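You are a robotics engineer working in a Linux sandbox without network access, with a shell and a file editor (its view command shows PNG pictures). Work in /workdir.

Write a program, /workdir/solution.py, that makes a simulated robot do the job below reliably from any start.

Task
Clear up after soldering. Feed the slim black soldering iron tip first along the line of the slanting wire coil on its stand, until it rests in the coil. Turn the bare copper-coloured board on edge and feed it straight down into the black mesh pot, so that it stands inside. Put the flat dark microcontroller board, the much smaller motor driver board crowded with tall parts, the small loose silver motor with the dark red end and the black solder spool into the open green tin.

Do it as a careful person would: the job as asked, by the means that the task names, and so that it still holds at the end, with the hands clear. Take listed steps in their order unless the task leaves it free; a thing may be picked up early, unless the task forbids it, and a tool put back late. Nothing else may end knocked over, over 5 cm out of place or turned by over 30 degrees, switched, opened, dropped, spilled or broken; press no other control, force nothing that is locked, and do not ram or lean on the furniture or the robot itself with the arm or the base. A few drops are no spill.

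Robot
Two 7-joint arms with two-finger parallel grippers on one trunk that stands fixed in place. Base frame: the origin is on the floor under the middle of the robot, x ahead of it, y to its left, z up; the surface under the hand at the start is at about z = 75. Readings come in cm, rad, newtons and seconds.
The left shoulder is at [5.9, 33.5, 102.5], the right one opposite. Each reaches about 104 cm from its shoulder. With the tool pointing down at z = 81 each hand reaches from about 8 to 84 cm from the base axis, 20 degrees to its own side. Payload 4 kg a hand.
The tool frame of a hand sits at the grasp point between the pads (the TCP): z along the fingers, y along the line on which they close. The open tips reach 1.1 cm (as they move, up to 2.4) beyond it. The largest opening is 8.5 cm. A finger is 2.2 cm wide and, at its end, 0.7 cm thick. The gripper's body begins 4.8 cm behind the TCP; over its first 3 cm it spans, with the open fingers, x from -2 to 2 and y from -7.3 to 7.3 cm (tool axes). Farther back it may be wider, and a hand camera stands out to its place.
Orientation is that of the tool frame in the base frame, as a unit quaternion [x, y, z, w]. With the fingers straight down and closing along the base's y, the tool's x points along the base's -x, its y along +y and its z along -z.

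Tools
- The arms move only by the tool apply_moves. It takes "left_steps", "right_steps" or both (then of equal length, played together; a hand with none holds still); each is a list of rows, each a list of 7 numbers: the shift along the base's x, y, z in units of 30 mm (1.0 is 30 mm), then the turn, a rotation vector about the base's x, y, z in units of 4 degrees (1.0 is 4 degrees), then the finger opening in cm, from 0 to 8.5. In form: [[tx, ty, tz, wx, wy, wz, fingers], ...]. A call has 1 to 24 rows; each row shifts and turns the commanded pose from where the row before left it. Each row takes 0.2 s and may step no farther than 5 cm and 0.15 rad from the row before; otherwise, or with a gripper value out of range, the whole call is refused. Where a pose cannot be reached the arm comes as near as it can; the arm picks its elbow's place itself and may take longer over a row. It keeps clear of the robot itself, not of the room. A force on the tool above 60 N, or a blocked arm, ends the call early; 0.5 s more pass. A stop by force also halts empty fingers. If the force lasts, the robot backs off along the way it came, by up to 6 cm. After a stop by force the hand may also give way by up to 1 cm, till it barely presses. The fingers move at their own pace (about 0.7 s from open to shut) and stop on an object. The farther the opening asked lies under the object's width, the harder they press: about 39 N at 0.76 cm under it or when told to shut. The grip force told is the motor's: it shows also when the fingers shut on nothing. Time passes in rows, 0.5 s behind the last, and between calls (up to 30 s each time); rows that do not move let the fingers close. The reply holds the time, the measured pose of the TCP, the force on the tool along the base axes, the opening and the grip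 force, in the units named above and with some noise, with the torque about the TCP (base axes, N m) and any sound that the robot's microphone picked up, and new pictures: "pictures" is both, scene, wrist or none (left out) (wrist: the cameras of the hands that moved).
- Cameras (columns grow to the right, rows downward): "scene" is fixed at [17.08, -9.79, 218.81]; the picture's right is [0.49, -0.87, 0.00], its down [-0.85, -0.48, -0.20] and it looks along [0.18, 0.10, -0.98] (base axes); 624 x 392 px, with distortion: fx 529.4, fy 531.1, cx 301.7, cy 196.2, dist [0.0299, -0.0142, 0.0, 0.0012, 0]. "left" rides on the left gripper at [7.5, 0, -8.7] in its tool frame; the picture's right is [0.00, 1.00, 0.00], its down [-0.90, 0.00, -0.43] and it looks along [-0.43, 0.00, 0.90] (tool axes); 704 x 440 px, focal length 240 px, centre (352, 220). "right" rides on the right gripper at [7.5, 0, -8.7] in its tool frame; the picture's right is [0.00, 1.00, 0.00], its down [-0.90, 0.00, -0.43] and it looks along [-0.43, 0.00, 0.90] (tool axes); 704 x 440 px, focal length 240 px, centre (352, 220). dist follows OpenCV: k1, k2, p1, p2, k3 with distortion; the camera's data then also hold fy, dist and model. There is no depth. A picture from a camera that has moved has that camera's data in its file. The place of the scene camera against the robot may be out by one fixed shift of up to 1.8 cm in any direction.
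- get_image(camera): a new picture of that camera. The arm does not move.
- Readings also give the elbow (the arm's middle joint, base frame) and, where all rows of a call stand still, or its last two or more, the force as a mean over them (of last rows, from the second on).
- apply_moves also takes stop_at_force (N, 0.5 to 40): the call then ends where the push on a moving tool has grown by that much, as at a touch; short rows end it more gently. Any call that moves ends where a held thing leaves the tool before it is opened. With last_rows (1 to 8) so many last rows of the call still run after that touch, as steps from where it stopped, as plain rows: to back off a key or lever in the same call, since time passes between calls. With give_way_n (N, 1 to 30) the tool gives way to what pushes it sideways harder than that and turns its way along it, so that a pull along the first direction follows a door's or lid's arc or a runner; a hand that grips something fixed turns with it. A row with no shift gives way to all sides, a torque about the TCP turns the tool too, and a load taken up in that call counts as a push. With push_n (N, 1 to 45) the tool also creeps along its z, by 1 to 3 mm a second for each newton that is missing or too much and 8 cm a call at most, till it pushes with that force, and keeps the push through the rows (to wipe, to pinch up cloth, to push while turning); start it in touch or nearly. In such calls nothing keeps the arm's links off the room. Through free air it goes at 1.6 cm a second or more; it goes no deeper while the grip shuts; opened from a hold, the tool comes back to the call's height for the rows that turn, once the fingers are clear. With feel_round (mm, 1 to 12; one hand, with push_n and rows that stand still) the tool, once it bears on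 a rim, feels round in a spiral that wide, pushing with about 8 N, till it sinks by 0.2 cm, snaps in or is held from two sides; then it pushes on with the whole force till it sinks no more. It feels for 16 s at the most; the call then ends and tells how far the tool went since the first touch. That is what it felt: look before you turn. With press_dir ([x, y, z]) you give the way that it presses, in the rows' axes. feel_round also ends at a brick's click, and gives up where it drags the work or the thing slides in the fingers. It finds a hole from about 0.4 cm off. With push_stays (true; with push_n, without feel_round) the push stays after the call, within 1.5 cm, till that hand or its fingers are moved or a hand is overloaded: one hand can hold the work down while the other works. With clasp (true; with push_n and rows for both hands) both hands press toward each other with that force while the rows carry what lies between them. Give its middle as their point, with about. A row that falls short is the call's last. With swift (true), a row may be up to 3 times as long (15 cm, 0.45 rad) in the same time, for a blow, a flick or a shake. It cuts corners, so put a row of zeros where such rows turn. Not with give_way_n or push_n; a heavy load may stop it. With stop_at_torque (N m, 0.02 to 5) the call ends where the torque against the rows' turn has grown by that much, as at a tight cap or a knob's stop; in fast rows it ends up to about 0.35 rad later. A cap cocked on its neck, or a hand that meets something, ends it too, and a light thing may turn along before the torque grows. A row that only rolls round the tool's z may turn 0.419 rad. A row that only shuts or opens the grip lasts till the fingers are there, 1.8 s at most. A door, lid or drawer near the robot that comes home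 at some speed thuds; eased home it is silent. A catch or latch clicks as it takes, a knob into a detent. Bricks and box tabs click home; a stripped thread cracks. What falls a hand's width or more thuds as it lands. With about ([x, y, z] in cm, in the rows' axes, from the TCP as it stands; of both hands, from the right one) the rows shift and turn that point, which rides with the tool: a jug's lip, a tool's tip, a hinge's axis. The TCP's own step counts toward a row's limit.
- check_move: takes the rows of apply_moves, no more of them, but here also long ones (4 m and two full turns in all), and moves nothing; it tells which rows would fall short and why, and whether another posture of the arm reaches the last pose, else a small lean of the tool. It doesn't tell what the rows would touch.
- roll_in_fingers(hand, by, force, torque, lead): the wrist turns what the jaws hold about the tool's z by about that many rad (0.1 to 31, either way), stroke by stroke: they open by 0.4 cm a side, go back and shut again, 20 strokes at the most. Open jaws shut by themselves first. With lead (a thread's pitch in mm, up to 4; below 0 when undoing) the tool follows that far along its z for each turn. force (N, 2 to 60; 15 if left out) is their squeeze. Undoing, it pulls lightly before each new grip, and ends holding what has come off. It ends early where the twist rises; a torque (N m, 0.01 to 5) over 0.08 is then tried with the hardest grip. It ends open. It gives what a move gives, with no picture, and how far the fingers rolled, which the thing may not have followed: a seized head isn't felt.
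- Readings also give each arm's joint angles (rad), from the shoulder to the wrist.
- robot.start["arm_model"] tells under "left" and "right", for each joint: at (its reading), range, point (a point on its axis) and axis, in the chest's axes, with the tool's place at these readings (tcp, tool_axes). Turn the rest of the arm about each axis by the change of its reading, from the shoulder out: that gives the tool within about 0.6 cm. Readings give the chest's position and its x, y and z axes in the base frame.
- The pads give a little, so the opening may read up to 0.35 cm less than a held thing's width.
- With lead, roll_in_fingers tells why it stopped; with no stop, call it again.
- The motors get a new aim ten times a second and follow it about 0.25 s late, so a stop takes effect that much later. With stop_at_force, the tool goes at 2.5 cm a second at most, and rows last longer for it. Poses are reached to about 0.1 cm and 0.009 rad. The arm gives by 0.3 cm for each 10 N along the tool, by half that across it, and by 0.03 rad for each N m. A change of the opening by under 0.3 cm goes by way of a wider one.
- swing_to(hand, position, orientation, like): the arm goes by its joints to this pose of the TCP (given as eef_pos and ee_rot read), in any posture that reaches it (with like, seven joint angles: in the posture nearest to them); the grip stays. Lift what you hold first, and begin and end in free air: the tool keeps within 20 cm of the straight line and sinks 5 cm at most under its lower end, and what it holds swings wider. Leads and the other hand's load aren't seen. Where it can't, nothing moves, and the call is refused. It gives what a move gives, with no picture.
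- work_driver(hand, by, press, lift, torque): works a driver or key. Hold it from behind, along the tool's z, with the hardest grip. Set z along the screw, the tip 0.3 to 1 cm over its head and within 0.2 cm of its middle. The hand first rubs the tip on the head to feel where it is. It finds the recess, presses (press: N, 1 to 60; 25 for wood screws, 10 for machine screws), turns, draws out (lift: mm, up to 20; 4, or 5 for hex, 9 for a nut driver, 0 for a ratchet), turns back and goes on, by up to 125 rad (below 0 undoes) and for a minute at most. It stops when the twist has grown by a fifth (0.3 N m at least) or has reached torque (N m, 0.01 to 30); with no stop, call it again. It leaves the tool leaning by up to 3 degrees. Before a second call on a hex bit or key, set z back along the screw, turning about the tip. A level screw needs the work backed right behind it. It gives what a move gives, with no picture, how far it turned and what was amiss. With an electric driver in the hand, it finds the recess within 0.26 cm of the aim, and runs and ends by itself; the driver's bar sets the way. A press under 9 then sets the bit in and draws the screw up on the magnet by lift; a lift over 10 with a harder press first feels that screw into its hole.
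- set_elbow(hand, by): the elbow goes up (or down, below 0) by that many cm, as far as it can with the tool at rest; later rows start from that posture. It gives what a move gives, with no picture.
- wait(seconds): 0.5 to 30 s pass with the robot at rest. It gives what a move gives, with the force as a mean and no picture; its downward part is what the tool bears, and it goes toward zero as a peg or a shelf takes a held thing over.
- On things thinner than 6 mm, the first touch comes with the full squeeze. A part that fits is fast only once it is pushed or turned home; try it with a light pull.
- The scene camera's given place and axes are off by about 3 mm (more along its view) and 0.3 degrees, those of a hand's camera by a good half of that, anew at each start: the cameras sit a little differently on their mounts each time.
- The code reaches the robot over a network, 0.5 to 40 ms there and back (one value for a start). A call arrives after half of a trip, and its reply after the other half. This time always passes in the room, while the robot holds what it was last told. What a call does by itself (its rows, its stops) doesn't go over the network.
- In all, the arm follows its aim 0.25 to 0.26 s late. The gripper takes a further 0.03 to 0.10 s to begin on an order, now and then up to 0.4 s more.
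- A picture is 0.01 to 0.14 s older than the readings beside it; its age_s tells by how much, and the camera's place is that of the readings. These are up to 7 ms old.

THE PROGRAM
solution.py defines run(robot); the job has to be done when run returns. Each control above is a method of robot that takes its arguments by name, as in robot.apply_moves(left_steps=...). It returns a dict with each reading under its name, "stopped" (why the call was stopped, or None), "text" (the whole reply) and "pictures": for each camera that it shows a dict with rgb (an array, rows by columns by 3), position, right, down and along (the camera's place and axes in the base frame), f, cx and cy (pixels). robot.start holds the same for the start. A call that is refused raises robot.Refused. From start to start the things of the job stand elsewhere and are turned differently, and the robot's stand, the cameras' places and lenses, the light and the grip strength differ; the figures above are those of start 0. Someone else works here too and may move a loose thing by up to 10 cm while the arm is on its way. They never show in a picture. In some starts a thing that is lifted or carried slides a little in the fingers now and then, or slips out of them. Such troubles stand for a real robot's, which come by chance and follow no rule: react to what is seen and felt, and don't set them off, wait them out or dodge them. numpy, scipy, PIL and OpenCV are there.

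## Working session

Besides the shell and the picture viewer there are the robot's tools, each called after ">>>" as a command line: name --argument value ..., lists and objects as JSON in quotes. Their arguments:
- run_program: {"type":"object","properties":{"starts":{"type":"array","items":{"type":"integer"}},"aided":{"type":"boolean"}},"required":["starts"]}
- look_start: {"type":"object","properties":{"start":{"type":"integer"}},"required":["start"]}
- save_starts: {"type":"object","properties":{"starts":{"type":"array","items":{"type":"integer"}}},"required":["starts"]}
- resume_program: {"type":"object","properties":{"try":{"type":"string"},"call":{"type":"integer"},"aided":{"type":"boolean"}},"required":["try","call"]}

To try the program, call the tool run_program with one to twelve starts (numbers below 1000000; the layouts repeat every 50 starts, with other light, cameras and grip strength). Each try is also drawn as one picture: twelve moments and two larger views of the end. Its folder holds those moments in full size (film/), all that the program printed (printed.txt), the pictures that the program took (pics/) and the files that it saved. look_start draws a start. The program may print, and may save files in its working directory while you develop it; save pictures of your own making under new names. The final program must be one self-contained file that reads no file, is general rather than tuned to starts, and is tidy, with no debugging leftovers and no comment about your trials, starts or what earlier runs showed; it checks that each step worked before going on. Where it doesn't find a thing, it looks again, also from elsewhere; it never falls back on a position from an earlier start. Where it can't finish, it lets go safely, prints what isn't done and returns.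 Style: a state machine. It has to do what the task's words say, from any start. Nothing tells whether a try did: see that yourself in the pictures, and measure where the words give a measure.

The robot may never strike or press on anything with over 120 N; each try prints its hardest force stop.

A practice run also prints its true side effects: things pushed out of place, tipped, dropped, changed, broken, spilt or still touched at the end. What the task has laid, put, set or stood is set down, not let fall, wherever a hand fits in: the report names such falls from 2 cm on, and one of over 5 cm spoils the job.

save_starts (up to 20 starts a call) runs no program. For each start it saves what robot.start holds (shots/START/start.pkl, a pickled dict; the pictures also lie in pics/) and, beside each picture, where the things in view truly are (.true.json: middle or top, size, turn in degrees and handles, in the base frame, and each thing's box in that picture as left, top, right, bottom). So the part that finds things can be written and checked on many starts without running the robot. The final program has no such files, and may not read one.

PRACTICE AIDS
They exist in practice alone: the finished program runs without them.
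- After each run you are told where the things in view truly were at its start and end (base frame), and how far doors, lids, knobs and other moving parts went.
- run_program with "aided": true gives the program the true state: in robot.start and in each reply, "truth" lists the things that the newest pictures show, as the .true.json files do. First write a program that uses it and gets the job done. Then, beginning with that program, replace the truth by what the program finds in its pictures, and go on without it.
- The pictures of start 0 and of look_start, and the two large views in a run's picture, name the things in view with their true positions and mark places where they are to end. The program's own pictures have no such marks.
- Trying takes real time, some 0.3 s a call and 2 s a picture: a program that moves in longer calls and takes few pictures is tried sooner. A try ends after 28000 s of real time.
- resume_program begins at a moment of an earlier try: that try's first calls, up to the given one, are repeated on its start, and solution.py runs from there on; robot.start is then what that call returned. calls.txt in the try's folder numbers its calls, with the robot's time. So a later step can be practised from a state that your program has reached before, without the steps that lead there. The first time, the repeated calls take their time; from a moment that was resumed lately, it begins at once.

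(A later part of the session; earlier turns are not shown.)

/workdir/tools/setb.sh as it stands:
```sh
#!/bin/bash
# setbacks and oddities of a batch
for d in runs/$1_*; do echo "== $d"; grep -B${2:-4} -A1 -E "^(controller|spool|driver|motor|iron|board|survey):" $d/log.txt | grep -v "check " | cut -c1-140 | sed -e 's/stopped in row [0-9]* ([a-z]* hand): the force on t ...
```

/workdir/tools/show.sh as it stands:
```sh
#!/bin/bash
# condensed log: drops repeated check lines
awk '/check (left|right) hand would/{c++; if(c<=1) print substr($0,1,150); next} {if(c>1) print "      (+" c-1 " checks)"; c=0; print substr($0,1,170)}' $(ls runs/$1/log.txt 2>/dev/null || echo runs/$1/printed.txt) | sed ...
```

>>> run_program --starts '[112,113,118,119,121,122,123,124,125,126]' --aided true

```text
start 112: the program ran to its end; ended at 502 s after 316 calls; force stops 0; side effects: none; picture: runs/042_start112/film.png
truly, at the start (base frame, cm): cordless soldering iron middle [38.8, -13.8, 75.6], turned -90.0 degrees; iron stand coil top [57.0, -11.0, 76.2], turned -90.0 degrees; copper perfboard middle [54.9, -30.1, 75.1], turned 21.0 degrees; pen pot top [55.8, -46.9, 75.4], turned 176.0 degrees; microcontroller board middle [38.3, 1.9, 75.7], turned 156.0 degrees; battery tin top [44.5, 18.0, 75.4], turned -138.0 degrees; motor driver board middle [59.2, 6.0, 76.4], turned 160.0 degrees; small brushed motor middle [51.4, 48.0, 76.2], turned 162.0 degrees; solder spool middle [52.8, 34.0, 76.7], turned -154.0 degrees; battery tin middle [44.5, 18.0, 77.5], turned -138.0 degrees; iron stand middle [57.0, -13.0, 78.2], turned -90.0 degrees; data cable middle [67.6, -21.2, 75.3]; pen pot middle [55.8, -46.9, 79.9], turned 176.0 degrees; clockwise propeller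 middle [84.1, 28.4, 98.0], turned -90.0 degrees; anticlockwise propeller middle [63.9, 53.5, 98.0], turned -90.0 degrees; front right motor middle [84.1, 28.4, 94.8], turned to -0.0 degrees (shut 0.0, open 360.0)
truly, at the end (base frame, cm): cordless soldering iron middle [57.0, -14.0, 81.1], turned 17.0 degrees; iron stand coil top [57.0, -10.3, 76.2], turned -89.0 degrees; copper perfboard middle [55.8, -48.6, 78.6], turned 1.0 degrees; pen pot top [55.8, -46.9, 75.4], turned 176.0 degrees; microcontroller board middle [41.6, 15.6, 76.1], turned -48.0 degrees; battery tin top [44.5, 18.0, 75.4], turned -138.0 degrees; motor driver board middle [48.7, 15.9, 76.8], turned -140.0 degrees; small brushed motor middle [43.1, 21.9, 76.5], turned -38.0 degrees; solder spool middle [47.9, 21.1, 77.1], turned -115.0 degrees; anticlockwise propeller middle [63.9, 53.5, 98.0], turned -90.0 degrees; pen pot middle [55.8, -46.9, 79.9], turned 176.0 degrees; iron power switch middle [56.2, -16.1, 83.2], slid to 0.0 (shut 0.0, open 0.6); battery tin middle [44.5, 18.0, 77.5], turned -138.0 degrees; bench brush middle [70.0, -51.0, 76.4], turned -80.0 degrees; iron stand middle [57.0, -12.3, 78.2], turned -89.0 degrees
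truly, parts that move: front right motor turns from 0 (shut) to 360 (open) degrees: -0 at the start, -0 to -0 on the way, -0 at the end; front left motor turns from 0 (shut) to 360 (open) degrees: 0 at the start, 0 to 0 on the way, 0 at the end; roll gimbal turns from 0 (shut) to 24 (open) degrees: -0 at the start, -0 to -0 on the way, -0 at the end; transmitter power switch slides from 0 (shut) to 8 (open) mm: 0 at the start, 0 to 0 on the way, 0 at the end; yaw trim slider slides from -8 (shut) to 8 (open) mm: -0 at the start, -0 to -0 on the way, -0 at the end; pitch stick turns from 0 (shut) to 24 (open) degrees: 0 at the start, 0 to 0 on the way, 0 at the end; kitchen scale tare button slides from 0 (shut) to 2 (open) mm: -0 at the start, -0 to -0 on the way, -0 at the end; sprung minus contact slides from 0 (shut) to 5 (open) mm: -0 at the start, -0 to -0 on the way, -0 at the end
setbacks {} done 6 cpu 116

start 113: the program ran to its end; ended at 519 s after 339 calls; force stops 0; side effects: none; picture: runs/042_start113/film.png
truly, at the start (base frame, cm): cordless soldering iron middle [43.8, -8.8, 75.6], turned -90.0 degrees; iron stand coil top [62.0, -6.0, 76.2], turned -90.0 degrees; copper perfboard middle [51.8, -20.9, 75.1], turned 153.0 degrees; pen pot top [59.6, -36.5, 75.4], turned -13.0 degrees; microcontroller board middle [58.1, 1.8, 75.7], turned -138.0 degrees; battery tin top [55.0, 22.0, 75.4], turned -90.0 degrees; motor driver board middle [43.7, 21.2, 76.4], turned -164.0 degrees; small brushed motor middle [52.4, 54.0, 76.2], turned 47.0 degrees; solder spool middle [45.1, 47.5, 76.7], turned -56.0 degrees; battery tin middle [55.0, 22.0, 77.5], turned -90.0 degrees; iron stand middle [62.0, -8.0, 78.2], turned -90.0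 degrees; anticlockwise propeller middle [68.9, 58.5, 98.0], turned -90.0 degrees; front left motor middle [68.9, 58.5, 94.8], turned to 0.0 degrees (shut 0.0, open 360.0); clockwise propeller middle [89.1, 33.4, 98.0], turned -90.0 degrees; front right motor middle [89.1, 33.4, 94.8], turned to -0.0 degrees (shut 0.0, open 360.0)
truly, at the end (base frame, cm): cordless soldering iron middle [62.0, -8.9, 81.1], turned 18.0 degrees; iron stand coil top [61.9, -5.1, 76.2], turned -89.0 degrees; copper perfboard middle [59.7, -38.0, 78.5], turned -177.0 degrees; pen pot top [59.6, -36.5, 75.4], turned -13.0 degrees; microcontroller board middle [55.4, 18.1, 76.1], turned 180.0 degrees; battery tin top [55.0, 22.0, 75.4], turned -90.0 degrees; motor driver board middle [51.4, 23.5, 76.8], turned -180.0 degrees; small brushed motor middle [58.8, 23.5, 76.5], turned 173.0 degrees; solder spool middle [54.9, 27.2, 77.1], turned -146.0 degrees; pen pot middle [59.6, -36.5, 79.9], turned -13.0 degrees; anticlockwise propeller middle [68.9, 58.5, 98.0], turned -90.0 degrees; front left motor middle [68.9, 58.5, 94.8], turned to 0.0 degrees (shut 0.0, open 360.0); battery tin middle [55.0, 22.0, 77.5], turned -90.0 degrees; iron power switch middle [61.2, -10.9, 83.3], slid to 0.0 (shut 0.0, open 0.6)
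truly, parts that move: front left motor turns from 0 (shut) to 360 (open) degrees: 0 at the start, 0 to 0 on the way, 0 at the end; front right motor turns from 0 (shut) to 360 (open) degrees: -0 at the start, -0 to -0 on the way, -0 at the end; pitch stick turns from 0 (shut) to 24 (open) degrees: 0 at the start, 0 to 0 on the way, 0 at the end; transmitter power switch slides from 0 (shut) to 8 (open) mm: 0 at the start, 0 to 0 on the way, 0 at the end; roll gimbal turns from 0 (shut) to 24 (open) degrees: -0 at the start, -0 to -0 on the way, -0 at the end; kitchen scale tare button slides from 0 (shut) to 2 (open) mm: -0 at the start, -0 to -0 on the way, -0 at the end; sprung minus contact slides from 0 (shut) to 5 (open) mm: -0 at the start, -0 to -0 on the way, -0 at the end; roll trim slider slides from -8 (shut) to 8 (open) mm: -0 at the start, -0 to -0 on the way, -0 at the end
setbacks {} done 6 cpu 122

start 118: the program ran to its end; ended at 656 s after 449 calls; force stops 0; side effects: none; picture: runs/042_start118/film.png
truly, at the start (base frame, cm): cordless soldering iron middle [48.8, -8.8, 75.6], turned -90.0 degrees; iron stand coil top [67.0, -6.0, 76.2], turned -90.0 degrees; copper perfboard middle [67.2, -17.8, 75.1], turned 128.0 degrees; pen pot top [60.8, -44.8, 75.4], turned -112.0 degrees; microcontroller board middle [55.5, -1.5, 75.7], turned 99.0 degrees; battery tin top [53.9, 20.4, 75.4], turned -43.0 degrees; motor driver board middle [69.0, 8.9, 76.4], turned 114.0 degrees; small brushed motor middle [57.9, 40.4, 76.2], turned -88.0 degrees; solder spool middle [51.6, 43.9, 76.7], turned -75.0 degrees; iron stand middle [67.0, -8.0, 78.2], turned -90.0 degrees; battery tin middle [53.9, 20.4, 77.5], turned -43.0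 degrees; data cable middle [77.6, -16.2, 75.3]; pen pot middle [60.8, -44.8, 79.9], turned -112.0 degrees; usb plug middle [82.3, -11.2, 75.4], turned 17.0 degrees
truly, at the end (base frame, cm): cordless soldering iron middle [66.5, -8.9, 81.1], turned 18.0 degrees; iron stand coil top [66.5, -5.1, 76.2], turned -89.0 degrees; copper perfboard middle [60.8, -46.5, 78.6], turned 1.0 degrees; microcontroller board middle [57.3, 17.6, 76.1], turned 47.0 degrees; battery tin top [53.9, 20.4, 75.4], turned -43.0 degrees; motor driver board middle [50.3, 19.1, 76.8], turned -124.0 degrees; small brushed motor middle [55.3, 24.4, 76.5], turned -43.0 degrees; solder spool middle [50.2, 24.0, 77.1], turned -122.0 degrees; pen pot middle [60.8, -44.8, 79.9], turned -112.0 degrees; anticlockwise propeller middle [73.9, 58.5, 98.0], turned -90.0 degrees; battery tin middle [53.9, 20.4, 77.5], turned -43.0 degrees
truly, parts that move: front left motor turns from 0 (shut) to 360 (open) degrees: 0 at the start, 0 to 0 on the way, 0 at the end; transmitter power switch slides from 0 (shut) to 8 (open) mm: 0 at the start, 0 to 0 on the way, 0 at the end; yaw trim slider slides from -8 (shut) to 8 (open) mm: -0 at the start, -0 to -0 on the way, -0 at the end; roll trim slider slides from -8 (shut) to 8 (open) mm: -0 at the start, -0 to -0 on the way, -0 at the end; pitch stick turns from 0 (shut) to 24 (open) degrees: 0 at the start, 0 to 0 on the way, 0 at the end; sprung minus contact slides from 0 (shut) to 5 (open) mm: -0 at the start, -0 to -0 on the way, -0 at the end; kitchen scale tare button slides from 0 (shut) to 2 (open) mm: -0 at the start, -0 to -0 on the way, -0 at the end; iron power switch slides from 0 (shut) to 6 (open) mm: 0 at the start, 0 to 0 on the way, 0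 at the end
setbacks {'iron': 1} done 6 cpu 110

start 119: the program ran to its end; ended at 508 s after 323 calls; force stops 0; side effects: none; picture: runs/042_start119/film.png
truly, at the start (base frame, cm): cordless soldering iron middle [48.8, -13.8, 75.6], turned -90.0 degrees; iron stand coil top [67.0, -11.0, 76.2], turned -90.0 degrees; copper perfboard middle [51.5, -39.5, 75.1], turned -27.0 degrees; pen pot top [51.1, -25.4, 75.4], turned -92.0 degrees; microcontroller board middle [47.9, 1.7, 75.7], turned -94.0 degrees; battery tin top [64.3, 12.5, 75.4], turned -77.0 degrees; motor driver board middle [59.6, -13.2, 76.4], turned -43.0 degrees; small brushed motor middle [46.3, 40.2, 76.2], turned -159.0 degrees; solder spool middle [57.9, 40.0, 76.7], turned -30.0 degrees; pen pot middle [51.1, -25.4, 79.9], turned -92.0 degrees; battery tin middle [64.3, 12.5, 77.5], turned -77.0 degrees; iron stand middle [67.0, -13.0, 78.2], turned -90.0 degrees
truly, at the end (base frame, cm): cordless soldering iron middle [67.2, -13.9, 81.1], turned 18.0 degrees; iron stand coil top [67.1, -10.2, 76.2], turned -89.0 degrees; copper perfboard middle [51.2, -27.1, 78.6], turned -179.0 degrees; pen pot top [51.1, -25.4, 75.4], turned -92.0 degrees; microcontroller board middle [65.2, 8.8, 76.1], turned -167.0 degrees; battery tin top [64.3, 12.5, 75.4], turned -77.0 degrees; motor driver board middle [67.5, 14.6, 76.8], turned 28.0 degrees; small brushed motor middle [60.2, 12.9, 76.5], turned -77.0 degrees; solder spool middle [63.1, 17.4, 77.1], turned -29.0 degrees; pen pot middle [51.1, -25.4, 79.9], turned -92.0 degrees; anticlockwise propeller middle [73.9, 53.5, 98.0], turned -90.0 degrees; front left motor middle [73.9, 53.5, 94.8], turned to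 0.0 degrees (shut 0.0, open 360.0); iron power switch middle [66.4, -15.9, 83.3], slid to 0.0 (shut 0.0, open 0.6)
truly, parts that move: front left motor turns from 0 (shut) to 360 (open) degrees: 0 at the start, 0 to 0 on the way, 0 at the end; transmitter power switch slides from 0 (shut) to 8 (open) mm: 0 at the start, 0 to 0 on the way, 0 at the end; roll trim slider slides from -8 (shut) to 8 (open) mm: -0 at the start, -0 to -0 on the way, -0 at the end; pitch stick turns from 0 (shut) to 24 (open) degrees: 0 at the start, 0 to 0 on the way, 0 at the end; sprung minus contact slides from 0 (shut) to 5 (open) mm: -0 at the start, -0 to -0 on the way, -0 at the end; iron power switch slides from 0 (shut) to 6 (open) mm: 0 at the start, 0 to 0 on the way, 0 at the end; bind button slides from 0 (shut) to 2 (open) mm: -0 at the start, -0 to -0 on the way, -0 at the end
setbacks {} done 6 cpu 131

start 121: the program ran to its end; ended at 531 s after 354 calls; force stops 0; side effects: none; picture: runs/042_start121/film.png
truly, at the start (base frame, cm): cordless soldering iron middle [48.8, -8.8, 75.6], turned -90.0 degrees; iron stand coil top [67.0, -6.0, 76.2], turned -90.0 degrees; copper perfboard middle [49.0, -29.1, 75.1], turned 9.0 degrees; pen pot top [65.7, -18.3, 75.4], turned 52.0 degrees; microcontroller board middle [53.8, -18.4, 75.7], turned 36.0 degrees; battery tin top [56.1, 20.8, 75.4], turned 56.0 degrees; motor driver board middle [54.8, -1.7, 76.4], turned -116.0 degrees; small brushed motor middle [66.2, 49.3, 76.2], turned -7.0 degrees; solder spool middle [58.2, 45.7, 76.7], turned -112.0 degrees; pen pot middle [65.7, -18.3, 79.9], turned 52.0 degrees; iron stand middle [67.0, -8.0, 78.2], turned -90.0 degrees; battery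 tin middle [56.1, 20.8, 77.5], turned 56.0 degrees; data cable middle [77.6, -16.2, 75.3]; usb plug middle [82.3, -11.2, 75.4], turned 17.0 degrees; anticlockwise propeller middle [73.9, 58.5, 98.0], turned -90.0 degrees; front left motor middle [73.9, 58.5, 94.8], turned to 0.0 degrees (shut 0.0, open 360.0)
truly, at the end (base frame, cm): cordless soldering iron middle [66.8, -9.0, 81.1], turned 15.0 degrees; iron stand coil top [66.9, -5.2, 76.2], turned -91.0 degrees; copper perfboard middle [66.7, -19.2, 78.5], turned 50.0 degrees; pen pot top [65.7, -18.3, 75.4], turned 52.0 degrees; microcontroller board middle [55.2, 17.4, 76.1], turned 11.0 degrees; battery tin top [56.1, 20.8, 75.4], turned 56.0 degrees; motor driver board middle [53.6, 24.4, 76.8], turned -125.0 degrees; small brushed motor middle [59.9, 20.3, 76.5], turned -76.0 degrees; solder spool middle [59.0, 25.0, 77.1], turned -60.0 degrees; anticlockwise propeller middle [73.9, 58.5, 98.0], turned -90.0 degrees; front left motor middle [73.9, 58.5, 94.8], turned to 0.0 degrees (shut 0.0, open 360.0); battery tin middle [56.1, 20.8, 77.5], turned 56.0 degrees; pen pot middle [65.7, -18.3, 79.9], turned 52.0 degrees
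truly, parts that move: front left motor turns from 0 (shut) to 360 (open) degrees: 0 at the start, 0 to 0 on the way, 0 at the end; transmitter power switch slides from 0 (shut) to 8 (open) mm: 0 at the start, 0 to 0 on the way, 0 at the end; yaw trim slider slides from -8 (shut) to 8 (open) mm: -0 at the start, -0 to -0 on the way, -0 at the end; roll trim slider slides from -8 (shut) to 8 (open) mm: -0 at the start, -0 to -0 on the way, -0 at the end; pitch stick turns from 0 (shut) to 24 (open) degrees: 0 at the start, 0 to 0 on the way, 0 at the end; sprung minus contact slides from 0 (shut) to 5 (open) mm: -0 at the start, -0 to -0 on the way, -0 at the end; kitchen scale tare button slides from 0 (shut) to 2 (open) mm: -0 at the start, -0 to -0 on the way, -0 at the end; iron power switch slides from 0 (shut) to 6 (open) mm: 0 at the start, 0 to 0 on the way, 0 at the end
setbacks {'board': 2} done 6 cpu 115

start 122: the program ran to its end; ended at 487 s after 300 calls; force stops 0; side effects: none; picture: runs/042_start122/film.png
truly, at the start (base frame, cm): cordless soldering iron middle [38.8, -8.8, 75.6], turned -90.0 degrees; iron stand coil top [57.0, -6.0, 76.2], turned -90.0 degrees; copper perfboard middle [39.2, -27.1, 75.1], turned -109.0 degrees; pen pot top [57.5, -45.1, 75.4], turned 79.0 degrees; microcontroller board middle [38.0, 4.7, 75.7], turned -27.0 degrees; battery tin top [50.5, 11.0, 75.4], turned -90.0 degrees; motor driver board middle [65.4, 17.0, 76.4], turned 106.0 degrees; small brushed motor middle [51.2, 46.4, 76.2], turned -60.0 degrees; solder spool middle [49.5, 53.3, 76.7], turned 81.0 degrees; iron stand middle [57.0, -8.0, 78.2], turned -90.0 degrees; battery tin middle [50.5, 11.0, 77.5], turned -90.0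 degrees; anticlockwise propeller middle [63.9, 58.5, 98.0], turned -90.0 degrees; front left motor middle [63.9, 58.5, 94.8], turned to 0.0 degrees (shut 0.0, open 360.0); clockwise propeller middle [84.1, 33.4, 98.0], turned -90.0 degrees; data cable middle [67.6, -16.2, 75.3]; front right motor middle [84.1, 33.4, 94.8], turned to -0.0 degrees (shut 0.0, open 360.0)
truly, at the end (base frame, cm): cordless soldering iron middle [56.9, -8.9, 81.1], turned 17.0 degrees; iron stand coil top [56.9, -5.1, 76.2], turned -90.0 degrees; copper perfboard middle [57.6, -46.9, 78.6], turned -178.0 degrees; pen pot top [57.5, -45.1, 75.4], turned 79.0 degrees; microcontroller board middle [49.0, 7.9, 76.1], turned 136.0 degrees; battery tin top [50.5, 11.0, 75.4], turned -90.0 degrees; motor driver board middle [46.8, 13.2, 76.8], turned -173.0 degrees; small brushed motor middle [54.3, 10.2, 76.5], turned -51.0 degrees; solder spool middle [51.6, 15.1, 77.1], turned 142.0 degrees; anticlockwise propeller middle [63.9, 58.5, 98.0], turned -90.0 degrees; front left motor middle [63.9, 58.5, 94.8], turned to 0.0 degrees (shut 0.0, open 360.0); pen pot middle [57.5, -45.1, 79.9], turned 79.0 degrees; iron power switch middle [56.1, -10.9, 83.3], slid to 0.0 (shut 0.0, open 0.6); bench brush middle [70.0, -46.0, 76.4], turned -80.0 degrees; battery tin middle [50.5, 11.0, 77.5], turned -90.0 degrees
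truly, parts that move: front left motor turns from 0 (shut) to 360 (open) degrees: 0 at the start, 0 to 0 on the way, 0 at the end; front right motor turns from 0 (shut) to 360 (open) degrees: -0 at the start, -0 to -0 on the way, -0 at the end; transmitter power switch slides from 0 (shut) to 8 (open) mm: 0 at the start, 0 to 0 on the way, 0 at the end; roll gimbal turns from 0 (shut) to 24 (open) degrees: -0 at the start, -0 to -0 on the way, -0 at the end; roll trim slider slides from -8 (shut) to 8 (open) mm: -0 at the start, -0 to -0 on the way, -0 at the end; pitch stick turns from 0 (shut) to 24 (open) degrees: 0 at the start, 0 to 0 on the way, 0 at the end; sprung minus contact slides from 0 (shut) to 5 (open) mm: -0 at the start, -0 to -0 on the way, -0 at the end; kitchen scale tare button slides from 0 (shut) to 2 (open) mm: -0 at the start, -0 to -0 on the way, -0 at the end
setbacks {} done 6 cpu 131

start 123: the program ran to its end; ended at 491 s after 330 calls; force stops 0; side effects: none; picture: runs/042_start123/film.png
truly, at the start (base frame, cm): cordless soldering iron middle [43.8, -8.8, 75.6], turned -90.0 degrees; iron stand coil top [62.0, -6.0, 76.2], turned -90.0 degrees; copper perfboard middle [44.3, -17.4, 75.1], turned 63.0 degrees; pen pot top [45.9, -42.5, 75.4], turned -76.0 degrees; microcontroller board middle [52.8, 1.4, 75.7], turned 175.0 degrees; battery tin top [51.6, 23.5, 75.4], turned -19.0 degrees; motor driver board middle [54.8, -11.5, 76.4], turned -67.0 degrees; small brushed motor middle [45.5, 36.9, 76.2], turned 75.0 degrees; solder spool middle [49.7, 47.4, 76.7], turned -58.0 degrees; battery tin middle [51.6, 23.5, 77.5], turned -19.0 degrees; iron power switch middle [40.8, -8.0, 75.3], slid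 to 0.0 (shut 0.0, open 0.6); anticlockwise propeller middle [68.9, 58.5, 98.0], turned -90.0 degrees; front left motor middle [68.9, 58.5, 94.8], turned to 0.0 degrees (shut 0.0, open 360.0); pen pot middle [45.9, -42.5, 79.9], turned -76.0 degrees; clockwise propeller middle [89.1, 33.4, 98.0], turned -90.0 degrees; front right motor middle [89.1, 33.4, 94.8], turned to -0.0 degrees (shut 0.0, open 360.0)
truly, at the end (base frame, cm): cordless soldering iron middle [62.0, -8.8, 81.1], turned -19.0 degrees; iron stand coil top [62.0, -5.0, 76.2], turned -90.0 degrees; copper perfboard middle [46.0, -44.3, 78.6], turned 1.0 degrees; pen pot top [45.9, -42.5, 75.4], turned -76.0 degrees; microcontroller board middle [55.3, 22.3, 76.1], turned -109.0 degrees; battery tin top [51.6, 23.5, 75.4], turned -19.0 degrees; motor driver board middle [51.1, 28.4, 76.8], turned -19.0 degrees; small brushed motor middle [49.1, 21.3, 76.5], turned 71.0 degrees; solder spool middle [47.0, 25.3, 77.1], turned -154.0 degrees; pen pot middle [45.9, -42.5, 79.9], turned -76.0 degrees; anticlockwise propeller middle [68.9, 58.5, 98.0], turned -90.0 degrees; front left motor middle [68.9, 58.5, 94.8], turned to 0.0 degrees (shut 0.0, open 360.0); battery tin middle [51.6, 23.5, 77.5], turned -19.0 degrees; iron power switch middle [61.2, -10.3, 83.7], slid to 0.0 (shut 0.0, open 0.6)
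truly, parts that move: iron power switch slides from 0 (shut) to 6 (open) mm: 0 at the start, 0 to 0 on the way, 0 at the end; front left motor turns from 0 (shut) to 360 (open) degrees: 0 at the start, 0 to 0 on the way, 0 at the end; front right motor turns from 0 (shut) to 360 (open) degrees: -0 at the start, -0 to -0 on the way, -0 at the end; transmitter power switch slides from 0 (shut) to 8 (open) mm: 0 at the start, 0 to 0 on the way, 0 at the end; roll trim slider slides from -8 (shut) to 8 (open) mm: -0 at the start, -0 to -0 on the way, -0 at the end; pitch stick turns from 0 (shut) to 24 (open) degrees: 0 at the start, 0 to 0 on the way, 0 at the end; kitchen scale tare button slides from 0 (shut) to 2 (open) mm: -0 at the start, -0 to -0 on the way, -0 at the end; sprung minus contact slides from 0 (shut) to 5 (open) mm: -0 at the start, -0 to -0 on the way, -0 at the end
setbacks {'iron': 1} done 6 cpu 111

start 124: the program ran to its end; ended at 498 s after 347 calls; force stops 0; side effects: none; picture: runs/042_start124/film.png
truly, at the start (base frame, cm): cordless soldering iron middle [43.8, -3.8, 75.6], turned -90.0 degrees; iron stand coil top [62.0, -1.0, 76.2], turned -90.0 degrees; copper perfboard middle [62.0, -14.9, 75.1], turned 48.0 degrees; pen pot top [46.0, -18.7, 75.4], turned 10.0 degrees; microcontroller board middle [44.1, 14.9, 75.7], turned 77.0 degrees; battery tin top [61.6, 22.4, 75.4], turned -9.0 degrees; motor driver board middle [48.7, 22.5, 76.4], turned -62.0 degrees; small brushed motor middle [43.0, 57.0, 76.2], turned -88.0 degrees; solder spool middle [43.2, 47.7, 76.7], turned 164.0 degrees; pen pot middle [46.0, -18.7, 79.9], turned 10.0 degrees; iron stand middle [62.0, -3.0, 78.2], turned -90.0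 degrees; anticlockwise propeller middle [68.9, 63.5, 98.0], turned -90.0 degrees; front left motor middle [68.9, 63.5, 94.8], turned to 0.0 degrees (shut 0.0, open 360.0); battery tin middle [61.6, 22.4, 77.5], turned -9.0 degrees; earphone splitter middle [71.6, 37.4, 75.3], turned 165.0 degrees; data cable middle [72.6, -11.2, 75.3]
truly, at the end (base frame, cm): cordless soldering iron middle [62.1, -4.0, 81.1], turned 17.0 degrees; iron stand coil top [62.0, -0.3, 76.2], turned -89.0 degrees; copper perfboard middle [46.1, -17.0, 78.6], turned -4.0 degrees; pen pot top [46.0, -18.7, 75.4], turned 10.0 degrees; microcontroller board middle [66.0, 21.8, 76.1], turned 81.0 degrees; battery tin top [61.6, 22.4, 75.4], turned -9.0 degrees; motor driver board middle [60.9, 26.0, 76.8], turned 20.0 degrees; small brushed motor middle [59.4, 19.1, 76.5], turned 171.0 degrees; solder spool middle [56.4, 23.6, 77.1], turned 145.0 degrees; pen pot middle [46.0, -18.7, 79.9], turned 10.0 degrees; anticlockwise propeller middle [68.9, 63.5, 98.0], turned -90.0 degrees; front left motor middle [68.9, 63.5, 94.8], turned to 0.0 degrees (shut 0.0, open 360.0); battery tin middle [61.6, 22.4, 77.5], turned -9.0 degrees; earphone splitter middle [71.6, 37.4, 75.3], turned 165.0 degrees
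truly, parts that move: front left motor turns from 0 (shut) to 360 (open) degrees: 0 at the start, 0 to 0 on the way, 0 at the end; transmitter power switch slides from 0 (shut) to 8 (open) mm: 0 at the start, 0 to 0 on the way, 0 at the end; roll trim slider slides from -8 (shut) to 8 (open) mm: -0 at the start, -0 to -0 on the way, -0 at the end; yaw trim slider slides from -8 (shut) to 8 (open) mm: -0 at the start, -0 to -0 on the way, -0 at the end; pitch stick turns from 0 (shut) to 24 (open) degrees: 0 at the start, 0 to 0 on the way, 0 at the end; kitchen scale tare button slides from 0 (shut) to 2 (open) mm: -0 at the start, -0 to -0 on the way, -0 at the end; sprung minus contact slides from 0 (shut) to 5 (open) mm: -0 at the start, -0 to -0 on the way, -0 at the end; iron power switch slides from 0 (shut) to 6 (open) mm: 0 at the start, 0 to 0 on the way, 0 at the end
setbacks {'board': 1} done 6 cpu 115

start 125: the program ran to its end; ended at 673 s after 459 calls; force stops 0; side effects: none; picture: runs/042_start125/film.png
truly, at the start (base frame, cm): cordless soldering iron middle [38.8, -13.8, 75.6], turned -90.0 degrees; iron stand coil top [57.0, -11.0, 76.2], turned -90.0 degrees; copper perfboard middle [40.9, -34.2, 75.1], turned -55.0 degrees; pen pot top [51.4, -47.5, 75.4], turned -144.0 degrees; microcontroller board middle [38.3, -3.4, 75.7], turned -64.0 degrees; battery tin top [46.4, 18.4, 75.4], turned -120.0 degrees; motor driver board middle [51.5, -11.8, 76.4], turned -93.0 degrees; small brushed motor middle [39.6, 46.8, 76.2], turned -68.0 degrees; solder spool middle [46.9, 34.0, 76.7], turned 58.0 degrees; battery tin middle [46.4, 18.4, 77.5], turned -120.0 degrees; iron stand middle [57.0, -13.0, 78.2], turned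 -90.0 degrees; data cable middle [67.6, -21.2, 75.3]; pen pot middle [51.4, -47.5, 79.9], turned -144.0 degrees; usb plug middle [72.3, -16.2, 75.4], turned 17.0 degrees; earphone splitter middle [66.6, 27.4, 75.3], turned 165.0 degrees; transmitter power switch middle [74.6, 8.9, 81.0], slid to 0.0 (shut 0.0, open 0.8)
truly, at the end (base frame, cm): cordless soldering iron middle [56.9, -14.0, 81.1], turned 17.0 degrees; iron stand coil top [56.9, -10.2, 76.2], turned -90.0 degrees; copper perfboard middle [51.5, -49.2, 78.6], turned 1.0 degrees; pen pot top [51.4, -47.5, 75.4], turned -144.0 degrees; microcontroller board middle [44.3, 14.8, 76.1], turned -30.0 degrees; battery tin top [46.4, 18.4, 75.4], turned -120.0 degrees; motor driver board middle [43.8, 22.3, 76.8], turned -120.0 degrees; small brushed motor middle [50.8, 18.7, 76.5], turned -119.0 degrees; solder spool middle [48.6, 22.7, 77.1], turned 70.0 degrees; pen pot middle [51.4, -47.5, 79.9], turned -144.0 degrees; iron power switch middle [56.1, -16.0, 83.3], slid to 0.0 (shut 0.0, open 0.6); battery tin middle [46.4, 18.4, 77.5], turned -120.0 degrees; earphone splitter middle [66.6, 27.4, 75.3], turned 165.0 degrees; bench brush middle [70.0, -51.0, 76.4], turned -80.0 degrees
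truly, parts that move: transmitter power switch slides from 0 (shut) to 8 (open) mm: 0 at the start, 0 to 0 on the way, 0 at the end; front left motor turns from 0 (shut) to 360 (open) degrees: 0 at the start, 0 to 0 on the way, 0 at the end; front right motor turns from 0 (shut) to 360 (open) degrees: -0 at the start, -0 to -0 on the way, -0 at the end; yaw trim slider slides from -8 (shut) to 8 (open) mm: -0 at the start, -0 to -0 on the way, -0 at the end; roll trim slider slides from -8 (shut) to 8 (open) mm: -0 at the start, -0 to -0 on the way, -0 at the end; pitch stick turns from 0 (shut) to 24 (open) degrees: 0 at the start, 0 to 0 on the way, 0 at the end; roll gimbal turns from 0 (shut) to 24 (open) degrees: -0 at the start, -0 to -0 on the way, -0 at the end; kitchen scale tare button slides from 0 (shut) to 2 (open) mm: -0 at the start, -0 to -0 on the way, -0 at the end
setbacks {'board': 3} done 6 cpu 114

start 126: the program ran to its end; ended at 619 s after 437 calls; force stops 0; side effects: none; picture: runs/042_start126/film.png
truly, at the start (base frame, cm): cordless soldering iron middle [48.8, -8.8, 75.6], turned -90.0 degrees; iron stand coil top [67.0, -6.0, 76.2], turned -90.0 degrees; copper perfboard middle [47.7, -17.5, 75.1], turned 149.0 degrees; pen pot top [54.9, -46.2, 75.4], turned 37.0 degrees; microcontroller board middle [53.0, -0.6, 75.7], turned 77.0 degrees; battery tin top [55.6, 20.6, 75.4], turned 29.0 degrees; motor driver board middle [74.5, 13.8, 76.4], turned -80.0 degrees; small brushed motor middle [49.2, 52.6, 76.2], turned -70.0 degrees; solder spool middle [49.2, 34.8, 76.7], turned 175.0 degrees; battery tin middle [55.6, 20.6, 77.5], turned 29.0 degrees; iron stand middle [67.0, -8.0, 78.2], turned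 -90.0 degrees
truly, at the end (base frame, cm): cordless soldering iron middle [67.1, -8.8, 81.1], turned 18.0 degrees; iron stand coil top [67.0, -5.0, 76.2], turned -89.0 degrees; copper perfboard middle [55.2, -47.8, 78.7], turned -180.0 degrees; pen pot top [54.9, -46.2, 75.4], turned 37.0 degrees; microcontroller board middle [52.3, 18.7, 76.1], turned 119.0 degrees; battery tin top [55.6, 20.6, 75.4], turned 29.0 degrees; motor driver board middle [59.0, 17.5, 76.8], turned -148.0 degrees; small brushed motor middle [54.6, 24.6, 76.5], turned -150.0 degrees; solder spool middle [59.8, 23.0, 77.1], turned -165.0 degrees; pen pot middle [54.9, -46.2, 79.9], turned 37.0 degrees; anticlockwise propeller middle [73.9, 58.5, 98.0], turned -90.0 degrees; battery tin middle [55.6, 20.6, 77.5], turned 29.0 degrees
truly, parts that move: transmitter power switch slides from 0 (shut) to 8 (open) mm: 0 at the start, 0 to 0 on the way, 0 at the end; front right motor turns from 0 (shut) to 360 (open) degrees: -0 at the start, -0 to -0 on the way, -0 at the end; front left motor turns from 0 (shut) to 360 (open) degrees: 0 at the start, 0 to 0 on the way, 0 at the end; roll trim slider slides from -8 (shut) to 8 (open) mm: -0 at the start, -0 to -0 on the way, -0 at the end; pitch stick turns from 0 (shut) to 24 (open) degrees: 0 at the start, 0 to 0 on the way, 0 at the end; sprung minus contact slides from 0 (shut) to 5 (open) mm: -0 at the start, -0 to -0 on the way, -0 at the end; kitchen scale tare button slides from 0 (shut) to 2 (open) mm: -0 at the start, -0 to -0 on the way, -0 at the end; iron power switch slides from 0 (shut) to 6 (open) mm: 0 at the start, 0 to 0 on the way, 0 at the end
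setbacks {'board': 2, 'controller': 1} done 6 cpu 113
```

```bash
cd /workdir; cp prog.py dev/prog_042.py; tools/setb.sh 042 5 | cut -c1-150 | head -120
```

```text
== runs/042_start112
 [186] lean 15.704991387505311;
== runs/042_start113
 [207] lean 21.946008470420658; [331] covered True; [334] covered True;
== runs/042_start118
   [147] spot r2.5 v2 stand#3 0.68 seen 0.98 [67.12 -8.09 75.  ] -89 err [ 0.12 -0.09] 1.1
   [151] shift coil [ 1.03 -0.99] 0.08
   [159] spot r2.5 v2 stand#3 0.69 seen 0.98 [67.1  -8.06 75.  ] -89 err [ 0.1  -0.06] 0.8
   [163] shift coil [ 1.04 -1.01] 0.08
   [171] spot r2.5 v2 stand#3 0.69 seen 0.98 [67.1 -8.1 75. ] -89 err [ 0.1 -0.1] 1.0
iron: the coil does not show before the tip
[171] recover iron/iron t=233.1 cpu=77
 [331] lean 16.944286917320763;
== runs/042_start119
 [219] lean 17.17660871490358;
== runs/042_start121
   [145] spot r2.5 v1 board#1 0.99 seen 0.97 [ 49.11 -29.13  75.  ] 9 err [ 0.11 -0.03] -0.3
   TRUTH copper perfboard [49.0, -29.1, 75.1] -> [51.6, -33.6, 75.1] -1.0 0
   [150] 211.4 left STOP p[49.16, -29.43, 77.22] F[0.1, -0.2, 1.2] w5.74
   [152] fingers left 3.70 w3.76 g2.2 F[-0.3, 0.1, 6.1] p[ 49.18 -29.5   77.5 ] z[ 0.05 -0.34 -0.94] az-81
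   [153] fingers left 5.70 w5.69 g0.1 F[-1.2, 0.4, 0.0] p[ 49.19 -29.46  77.52] z[ 0.05 -0.34 -0.94] az-81
board: the fingers missed the board
[153] recover board/board t=215.9 cpu=76
[154] take_board board/board t=217.9 cpu=76
   [157] spot r2.5 v1 board#1 0.89 seen 0.97 [ 51.59 -33.46  75.  ] -2 err [-0.01  0.14] -0.6
board: no clear way for the left hand
[157] recover board/board t=218.8 cpu=77
 [240] lean 24.451191671724253; [346] covered True; [349] covered True;
== runs/042_start122
 [188] lean 14.480250033313064;
== runs/042_start123
   TRUTH cordless soldering iron [43.8, -8.7, 75.6] -> [44.0, -8.5, 75.6] -90.0 90
   [115] spot r2.5 v1 iron#4 0.71 seen 0.96 [43.74 -8.75 75.  ] 0 err [-0.26 -0.25] 0.0
   TRUTH cordless soldering iron [44.0, -8.5, 75.6] -> [47.3, -4.3, 75.6] -92.0 90
   [123] fingers left -0.10 w0.0 g26.4 F[-0.3, -0.6, 0.4] p[42.46 -8.72 77.7 ] z[ 0.18  0.01 -0.98] az0
   [124] fingers left 2.80 w2.8 g0.0 F[0.0, -0.7, 0.2] p[42.46 -8.72 77.71] z[ 0.18  0.01 -0.98] az0
iron: the fingers missed the iron
[124] recover iron/iron t=172.4 cpu=74
 [214] lean 16.650907696337352;
== runs/042_start124
   [208] spot r2.5 v1 pot#2 0.65 seen 0.79 [ 46.04 -18.6   75.  ] 2 err [0.04 0.1 ] 0.4
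   [209] HELD board off [-0.02 -1.59 10.27] 0 w 0.01 z 89.2
   SOUND 0.0], [0.0, 0.0, 1.0]] heard: thud
   [210] HELD board off [-0.04 -1.8  10.59] 0 w 0.01 z 89.2
   [210] 301.7 right stopped in row 3 (right hand): the held thing left the tool; p[46.2, -18.7, 93.69] F[0.4, -0.2, 0.1] w0.01
board: the board left the fingers
[210] recover board/board t=301.7 cpu=85
 [220] lean 19.152644347503685; [229] lean 19.318553682414773;
== runs/042_start125
   [198] fingers left 3.70 w4.95 g38.6 F[-1.6, 2.0, 5.3] p[ 43.84 -30.14  77.38] z[-0.17 -0.3  -0.94] az-120
   [199] HELD board off [ 0.04 -0.01  0.06] -0.3 w 4.95 z 78.7
[199] hand_over board/board t=312.5 cpu=80
   [201] HELD board off [-3.49  0.95  5.34] -33.4 w 0.0 z 81.1
   [201] 317.1 left stopped in row 14 (left hand): the held thing left the tool; p[45.77, -23.76, 83.24] F[0.2, -0.3, 0.6] w0.0
board: the board left the fingers
[202] recover board/board t=318.2 cpu=81
--
   [235] HELD board off [ 0.04 -0.04  0.02] -0.4 w 4.92 z 78.6
[235] hand_over board/board t=361.6 cpu=83
   [237] HELD board off [-2.95  3.08  5.38] -32.3 w 0.0 z 80.8
   [237] 365.8 left stopped in row 12 (left hand): the held thing left the tool; p[45.84, -23.42, 83.0] F[0.7, 0.8, -1.8] w0.0
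   [238] HELD board off [-3.14  2.96  5.29] -32.3 w 0.0 z 80.9
board: the board left the fingers
[238] recover board/board t=367.0 cpu=85
--
   [272] HELD board off [ 0.08 -0.01 -0.01] -0.3 w 4.93 z 78.7
[272] hand_over board/board t=410.5 cpu=86
   [274] HELD board off [-2.95  1.68  4.92] -30.1 w 0.0 z 80.4
   [274] 414.1 left stopped in row 9 (left hand): the held thing left the tool;  p[45.4, -23.49, 82.69] F[0.6, 1.0, -0.6] w0.0
   [275] HELD board off [-3.07  1.42  4.81] -30.0 w 0.0 z 80.5
board: the board left the fingers
[275] recover board/board t=415.2 cpu=88
 [344] lean 15.99320704145308; [451] covered True; [454] covered True;
== runs/042_start126
   [171] fingers left 6.44 w6.43 g0.1 F[0.9, 0.4, -0.2] p[ 55.96 -16.97  83.65] z[ 0.   -0.86 -0.5 ] az-90
[172] feed_board board/board t=256.0 cpu=77
   [177] HELD board off [ 0.1   1.38 10.5 ] -58.4 w 0.01 z 84.7
   [177] 266.4 right stopped in row 8 (right hand): the held thing left the tool; p[55.52, -31.67, 88.65] F[-0.5, 0.9, 3.7] w0.01
   [178] HELD board off [ 0.38  1.35 10.16] -58.2 w 0.01 z 84.4
board: the board left the fingers
[178] recover board/board t=267.6 cpu=79
--
   [210] fingers left 3.70 w4.96 g43.7 F[-1.5, 2.4, 5.4] p[ 55.71 -25.42  77.38] z[-0.   -0.35 -0.94] az-90
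   [211] HELD board off [-1.18  0.13  3.08] -0.3 w 4.82 z 78.6
[211] hand_over board/board t=306.2 cpu=81
   [213] HELD board off [-1.28  0.14  3.38] -0.3 w 0.0 z 78.6
   [213] 308.7 left stopped in row 1 (left hand): the held thing left the tool;  p[55.82, -25.36, 81.01] F[0.6, 0.3, -0.5] w0.0
board: the board left the fingers
[214] recover board/board t=309.8 cpu=82
--
   [291] spot r2.5 v1 controller#5 0.78 seen 0.97 [52.96 -0.59 75.  ] 77 err [-0.04  0.01] -0.5
   [294] spot r2.5 v1 controller#5 0.73 seen 0.96 [52.95 -0.48 75.  ] 76 err [-0.05  0.12] -0.6
   [303] fingers left 4.30 w5.57 g43.9 F[0.0, -0.5, 2.7] p[52.76 -0.64 77.21] z[ 0.  0. -1.] az-14
   [304] HELD controller off [ 0.02 -0.09  3.99] -0.2 w 0.02 z 79.0
   [304] 437.6 left stopped in row 6 (left hand): the held thing left the tool;  p[52.7, -0.64, 81.2] F[-0.3, 0.1, 0.0] w0.02
controller: the controller left the fingers
[305] recover controller/controller t=438.8 cpu=90
 [286] lean 15.394723704096764;
```

```bash
cd /workdir; tools/show.sh 042_start118 | sed -n '/take_iron/,/leave_iron/p' | cut -c1-150 | head -70; python3 -m tools.pp 042_start118:127,151,163 2>&1 | tail -3
```

```text
[100] take_iron iron/iron t=129.1 cpu=68
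   [109] spot r2.5 v3 stand#3 0.87 seen 0.99 [67.03 -7.98 75.  ] -89 err [0.03 0.02] 0.9
   [112] spot r2.5 v1 iron#4 0.71 seen 0.97 [48.63 -8.78 75.  ] -0 err [-0.17  0.02] -0.1
   [115] spot r2.5 v1 iron#4 0.58 seen 0.95 [48.67 -9.06 75.  ] 3 err [-0.13 -0.26] 3.2
   [121] fingers left -0.10 w1.15 g28.3 F[-0.7, 0.0, 0.1] p[47.75 -9.03 77.49] z[-0. -0. -1.] az3
   [122] HELD iron off [ 0.22 -0.06 -0.03] 0.0 w 1.13 z 78.9
[122] aim_iron iron/iron t=162.9 cpu=72
   [127] shift coil [ 1.12 -1.12] 0.05
   [135] spot r2.5 v2 stand#3 0.70 seen 0.98 [67.12 -8.12 75.  ] -90 err [ 0.12 -0.12] 0.1
   [139] shift coil [ 0.96 -1.13] 0.04
   [147] spot r2.5 v2 stand#3 0.68 seen 0.98 [67.12 -8.09 75.  ] -89 err [ 0.12 -0.09] 1.1
   [151] shift coil [ 1.03 -0.99] 0.08
   [159] spot r2.5 v2 stand#3 0.69 seen 0.98 [67.1  -8.06 75.  ] -89 err [ 0.1  -0.06] 0.8
   [163] shift coil [ 1.04 -1.01] 0.08
   [171] spot r2.5 v2 stand#3 0.69 seen 0.98 [67.1 -8.1 75. ] -89 err [ 0.1 -0.1] 1.0
iron: the coil does not show before the tip
[171] recover iron/iron t=233.1 cpu=77
   [174] 240.5 left STOP p[53.06, -14.13, 77.44] F[0.0, -0.9, 0.4] w1.13
   [175] fingers left 2.33 w2.3 g0.0 F[0.3, -0.3, 0.4] p[ 53.06 -14.13  77.44] z[-0.   -0.01 -1.  ] az-0
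[176] find_lost iron/iron t=244.6 cpu=78
   [191] spot r3 v2 iron#4 0.71 seen 0.98 [ 54.15 -14.19  75.  ] -0 err [-0.15  0.01] -0.1
[191] take_iron iron/iron t=262.3 cpu=81
   [202] spot r2.5 v3 stand#3 0.87 seen 0.99 [67.01 -7.99 75.  ] -89 err [0.01 0.01] 0.9
   [205] spot r2.5 v1 iron#4 0.70 seen 0.97 [ 54.2  -14.38  75.  ] 1 err [-0.1  -0.18] 1.4
   [208] spot r2.5 v1 iron#4 0.70 seen 0.96 [ 54.12 -14.15  75.  ] 0 err [-0.18  0.05] 0.0
   [215] fingers left -0.10 w1.17 g27.9 F[0.3, -0.1, 0.0] p[ 52.92 -14.21  77.73] z[ 0.18  0.01 -0.98] az0
   [216] HELD iron off [0.12 0.02 0.05] 0.0 w 1.17 z 78.8
[216] aim_iron iron/iron t=295.3 cpu=85
   [221] shift coil [-0.38  0.84] 0.38
[221] feed_iron iron/iron t=305.1 cpu=86
   TRUTH iron stand [66.9, -7.8, 78.2] -> [66.6, -7.3, 78.2] -92.0 0
   [223] 313.5 left STOP p[66.64, -10.28, 85.5] F[0.8, -0.3, 0.6] w1.17
   [224] 316.0 left STOP p[66.66, -9.64, 85.64] F[0.1, -0.1, 0.7] w1.17
   TRUTH iron stand [66.6, -7.2, 78.2] -> [66.7, -8.0, 78.2] -90.0 0
   TRUTH iron stand [66.7, -8.0, 78.2] -> [66.8, -7.1, 78.2] -90.0 0
   [227] 326.4 left STOP p[66.94, -10.22, 85.55] F[-0.3, 0.1, 0.4] w1.17
   [228] 329.4 left STOP p[66.78, -9.39, 85.73] F[-0.1, 0.2, 0.9] w1.17
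   TRUTH iron stand [66.7, -7.1, 78.2] -> [66.6, -8.0, 78.2] -93.0 0
   TRUTH iron stand [66.6, -8.0, 78.2] -> [66.5, -7.2, 78.2] -91.0 0
   [231] 339.9 left STOP p[66.5, -10.27, 85.54] F[1.0, -0.2, 0.2] w1.17
   [233] 346.6 left STOP p[66.51, -8.0, 83.57] F[0.4, 0.9, 0.6] w1.17
[233] leave_iron iron/iron t=346.6 cpu=86
```

View /workdir/v/pp.png

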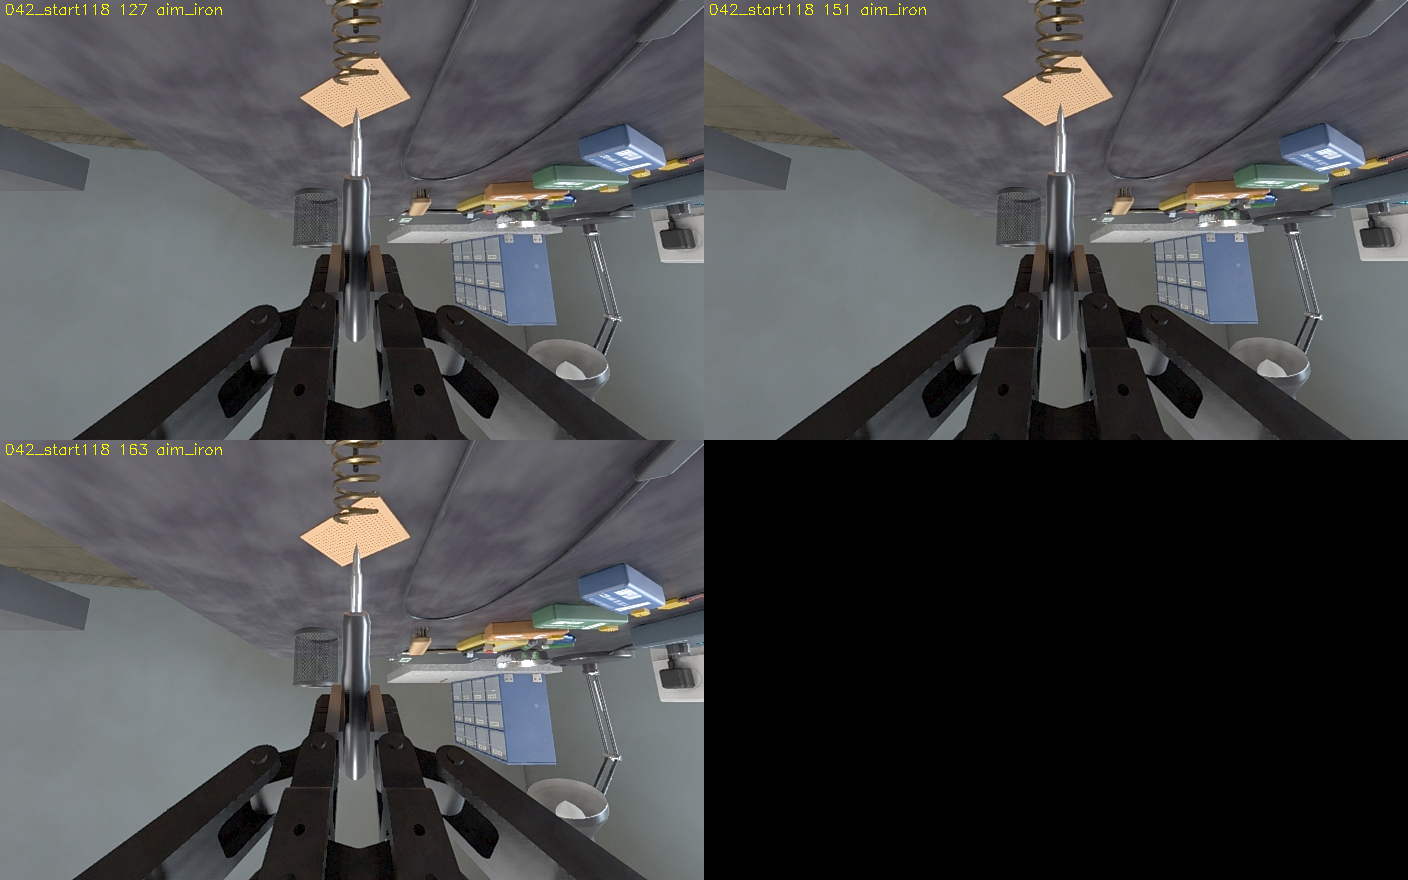

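```bash
cd /workdir; cat tools/pp.py tools/zoom.py; grep -h "shift coil" runs/03[6-9]*/log.txt runs/04*/log.txt | awk '{print $NF}' | sort -n | tr '\n' ' '; ls tools
```

```text
# python3 -m tools.pp RUN:n RUN:n ... : pictures of the log, by call number
import sys,glob,pickle,cv2,numpy as np
from tools.mont import mont,save
def entry(run,n):
    for f in sorted(glob.glob(f'/workdir/runs/{run}/log*.pkl')):
        L=pickle.load(open(f,'rb'))
        if L and L[-1]['n']>=n:
            s=[x for x in L if x['n']>=n][0]; s['pic']['rgb']=cv2.imdecode(s['pic']['png'],1); return s
if __name__=='__main__':
    ims=[]
    for a in sys.argv[1:]:
        r,ns=a.split(':')
        for n in ns.split(','):
            s=entry(r,int(n)); im=(np.clip(s['pic']['rgb']/255.,0,1)**0.6*255).astype(np.uint8)[:,:,::-1].copy(); cv2.putText(im,f"{r} {s['n']} {s['tag']}",(4,14),0,0.5,(0,255,255)); ims.append(im)
    while len(ims)%2: ims.append(ims[0]*0)
    cv2.imwrite('/workdir/v/pp.png',np.vstack([np.hstack(ims[i:i+2]) for i in range(0,len(ims),2)]))
# python3 -m tools.zoom NAME HALF RUN:n,n ... : close crops round a thing's true place
from tools.eye import *
from tools.pp import entry
name,half=sys.argv[1],float(sys.argv[2]); ims=[]
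for a in sys.argv[3:]:
    r,ns=a.split(':')
    for n in ns.split(','):
        s=entry(r,int(n)); v=View(s['pic'],Pose(*s['mount']),s['colour'],s['width']); t=s['truth'][TR[name]]; c=np.array(t['centre'])
        u=v.project(c); k=240/v.pose.local(c)[2]*half; M=np.array([[170/k,0,170-u[0]*170/k],[0,170/k,170-u[1]*170/k]])
        im=cv2.warpAffine((np.clip(s['pic']['rgb']/255.,0,1)**0.6*255).astype(np.uint8)[:,:,::-1],M,(340,340),flags=cv2.INTER_CUBIC)
        cv2.putText(im,f"{s['n']} {t['centre']} {t['yaw']} {t.get('tilt')}",(2,12),0,0.42,(0,255,255)); ims.append(im)
while len(ims)%4: ims.append(ims[0]*0)
cv2.imwrite('v/zoom.png',np.vstack([np.hstack(ims[i:i+4]) for i in range(0,len(ims),4)]))
0.04 0.05 0.08 0.08 0.33 0.38 0.41 0.54 0.55 0.57 0.58 0.59 0.59 0.61 0.62 0.62 0.62 0.62 0.63 0.63 0.63 0.66 0.67 0.67 0.67 0.67 0.67 0.67 0.68 0.68 0.7 0.7 0.71 0.71 0.71 0.71 0.71 0.72 0.72 0.72 0.72 0.72 0.73 0.74 0.74 0.75 0.75 0.75 0.76 0.76 0.78 0.78 0.79 0.79 0.8 0.82 ba.py
bgrip.py
c1.py
c2.py
cal.py
close.py
closev.py
dat.py
drv.py
e1.py
e2.py
e3.py
ed.py
eye.py
g1.py
g2.py
g3.py
g4.py
g5.py
geo.py
ik.py
lay.py
lay2.py
m1.py
m2.py
meet.py
mem.py
mont.py
odd.py
odd2.py
p1.py
p2.py
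p3.py
p4.py
plan.py
pp.py
res.py
rt.py
rt2.py
setb.sh
show.sh
slips.py
snap.py
surv.py
sv.py
sv2.py
t1.py
t2.py
tinb.py
tinc.py
tind.py
tmp.py
tmp2.py
zoom.py
```

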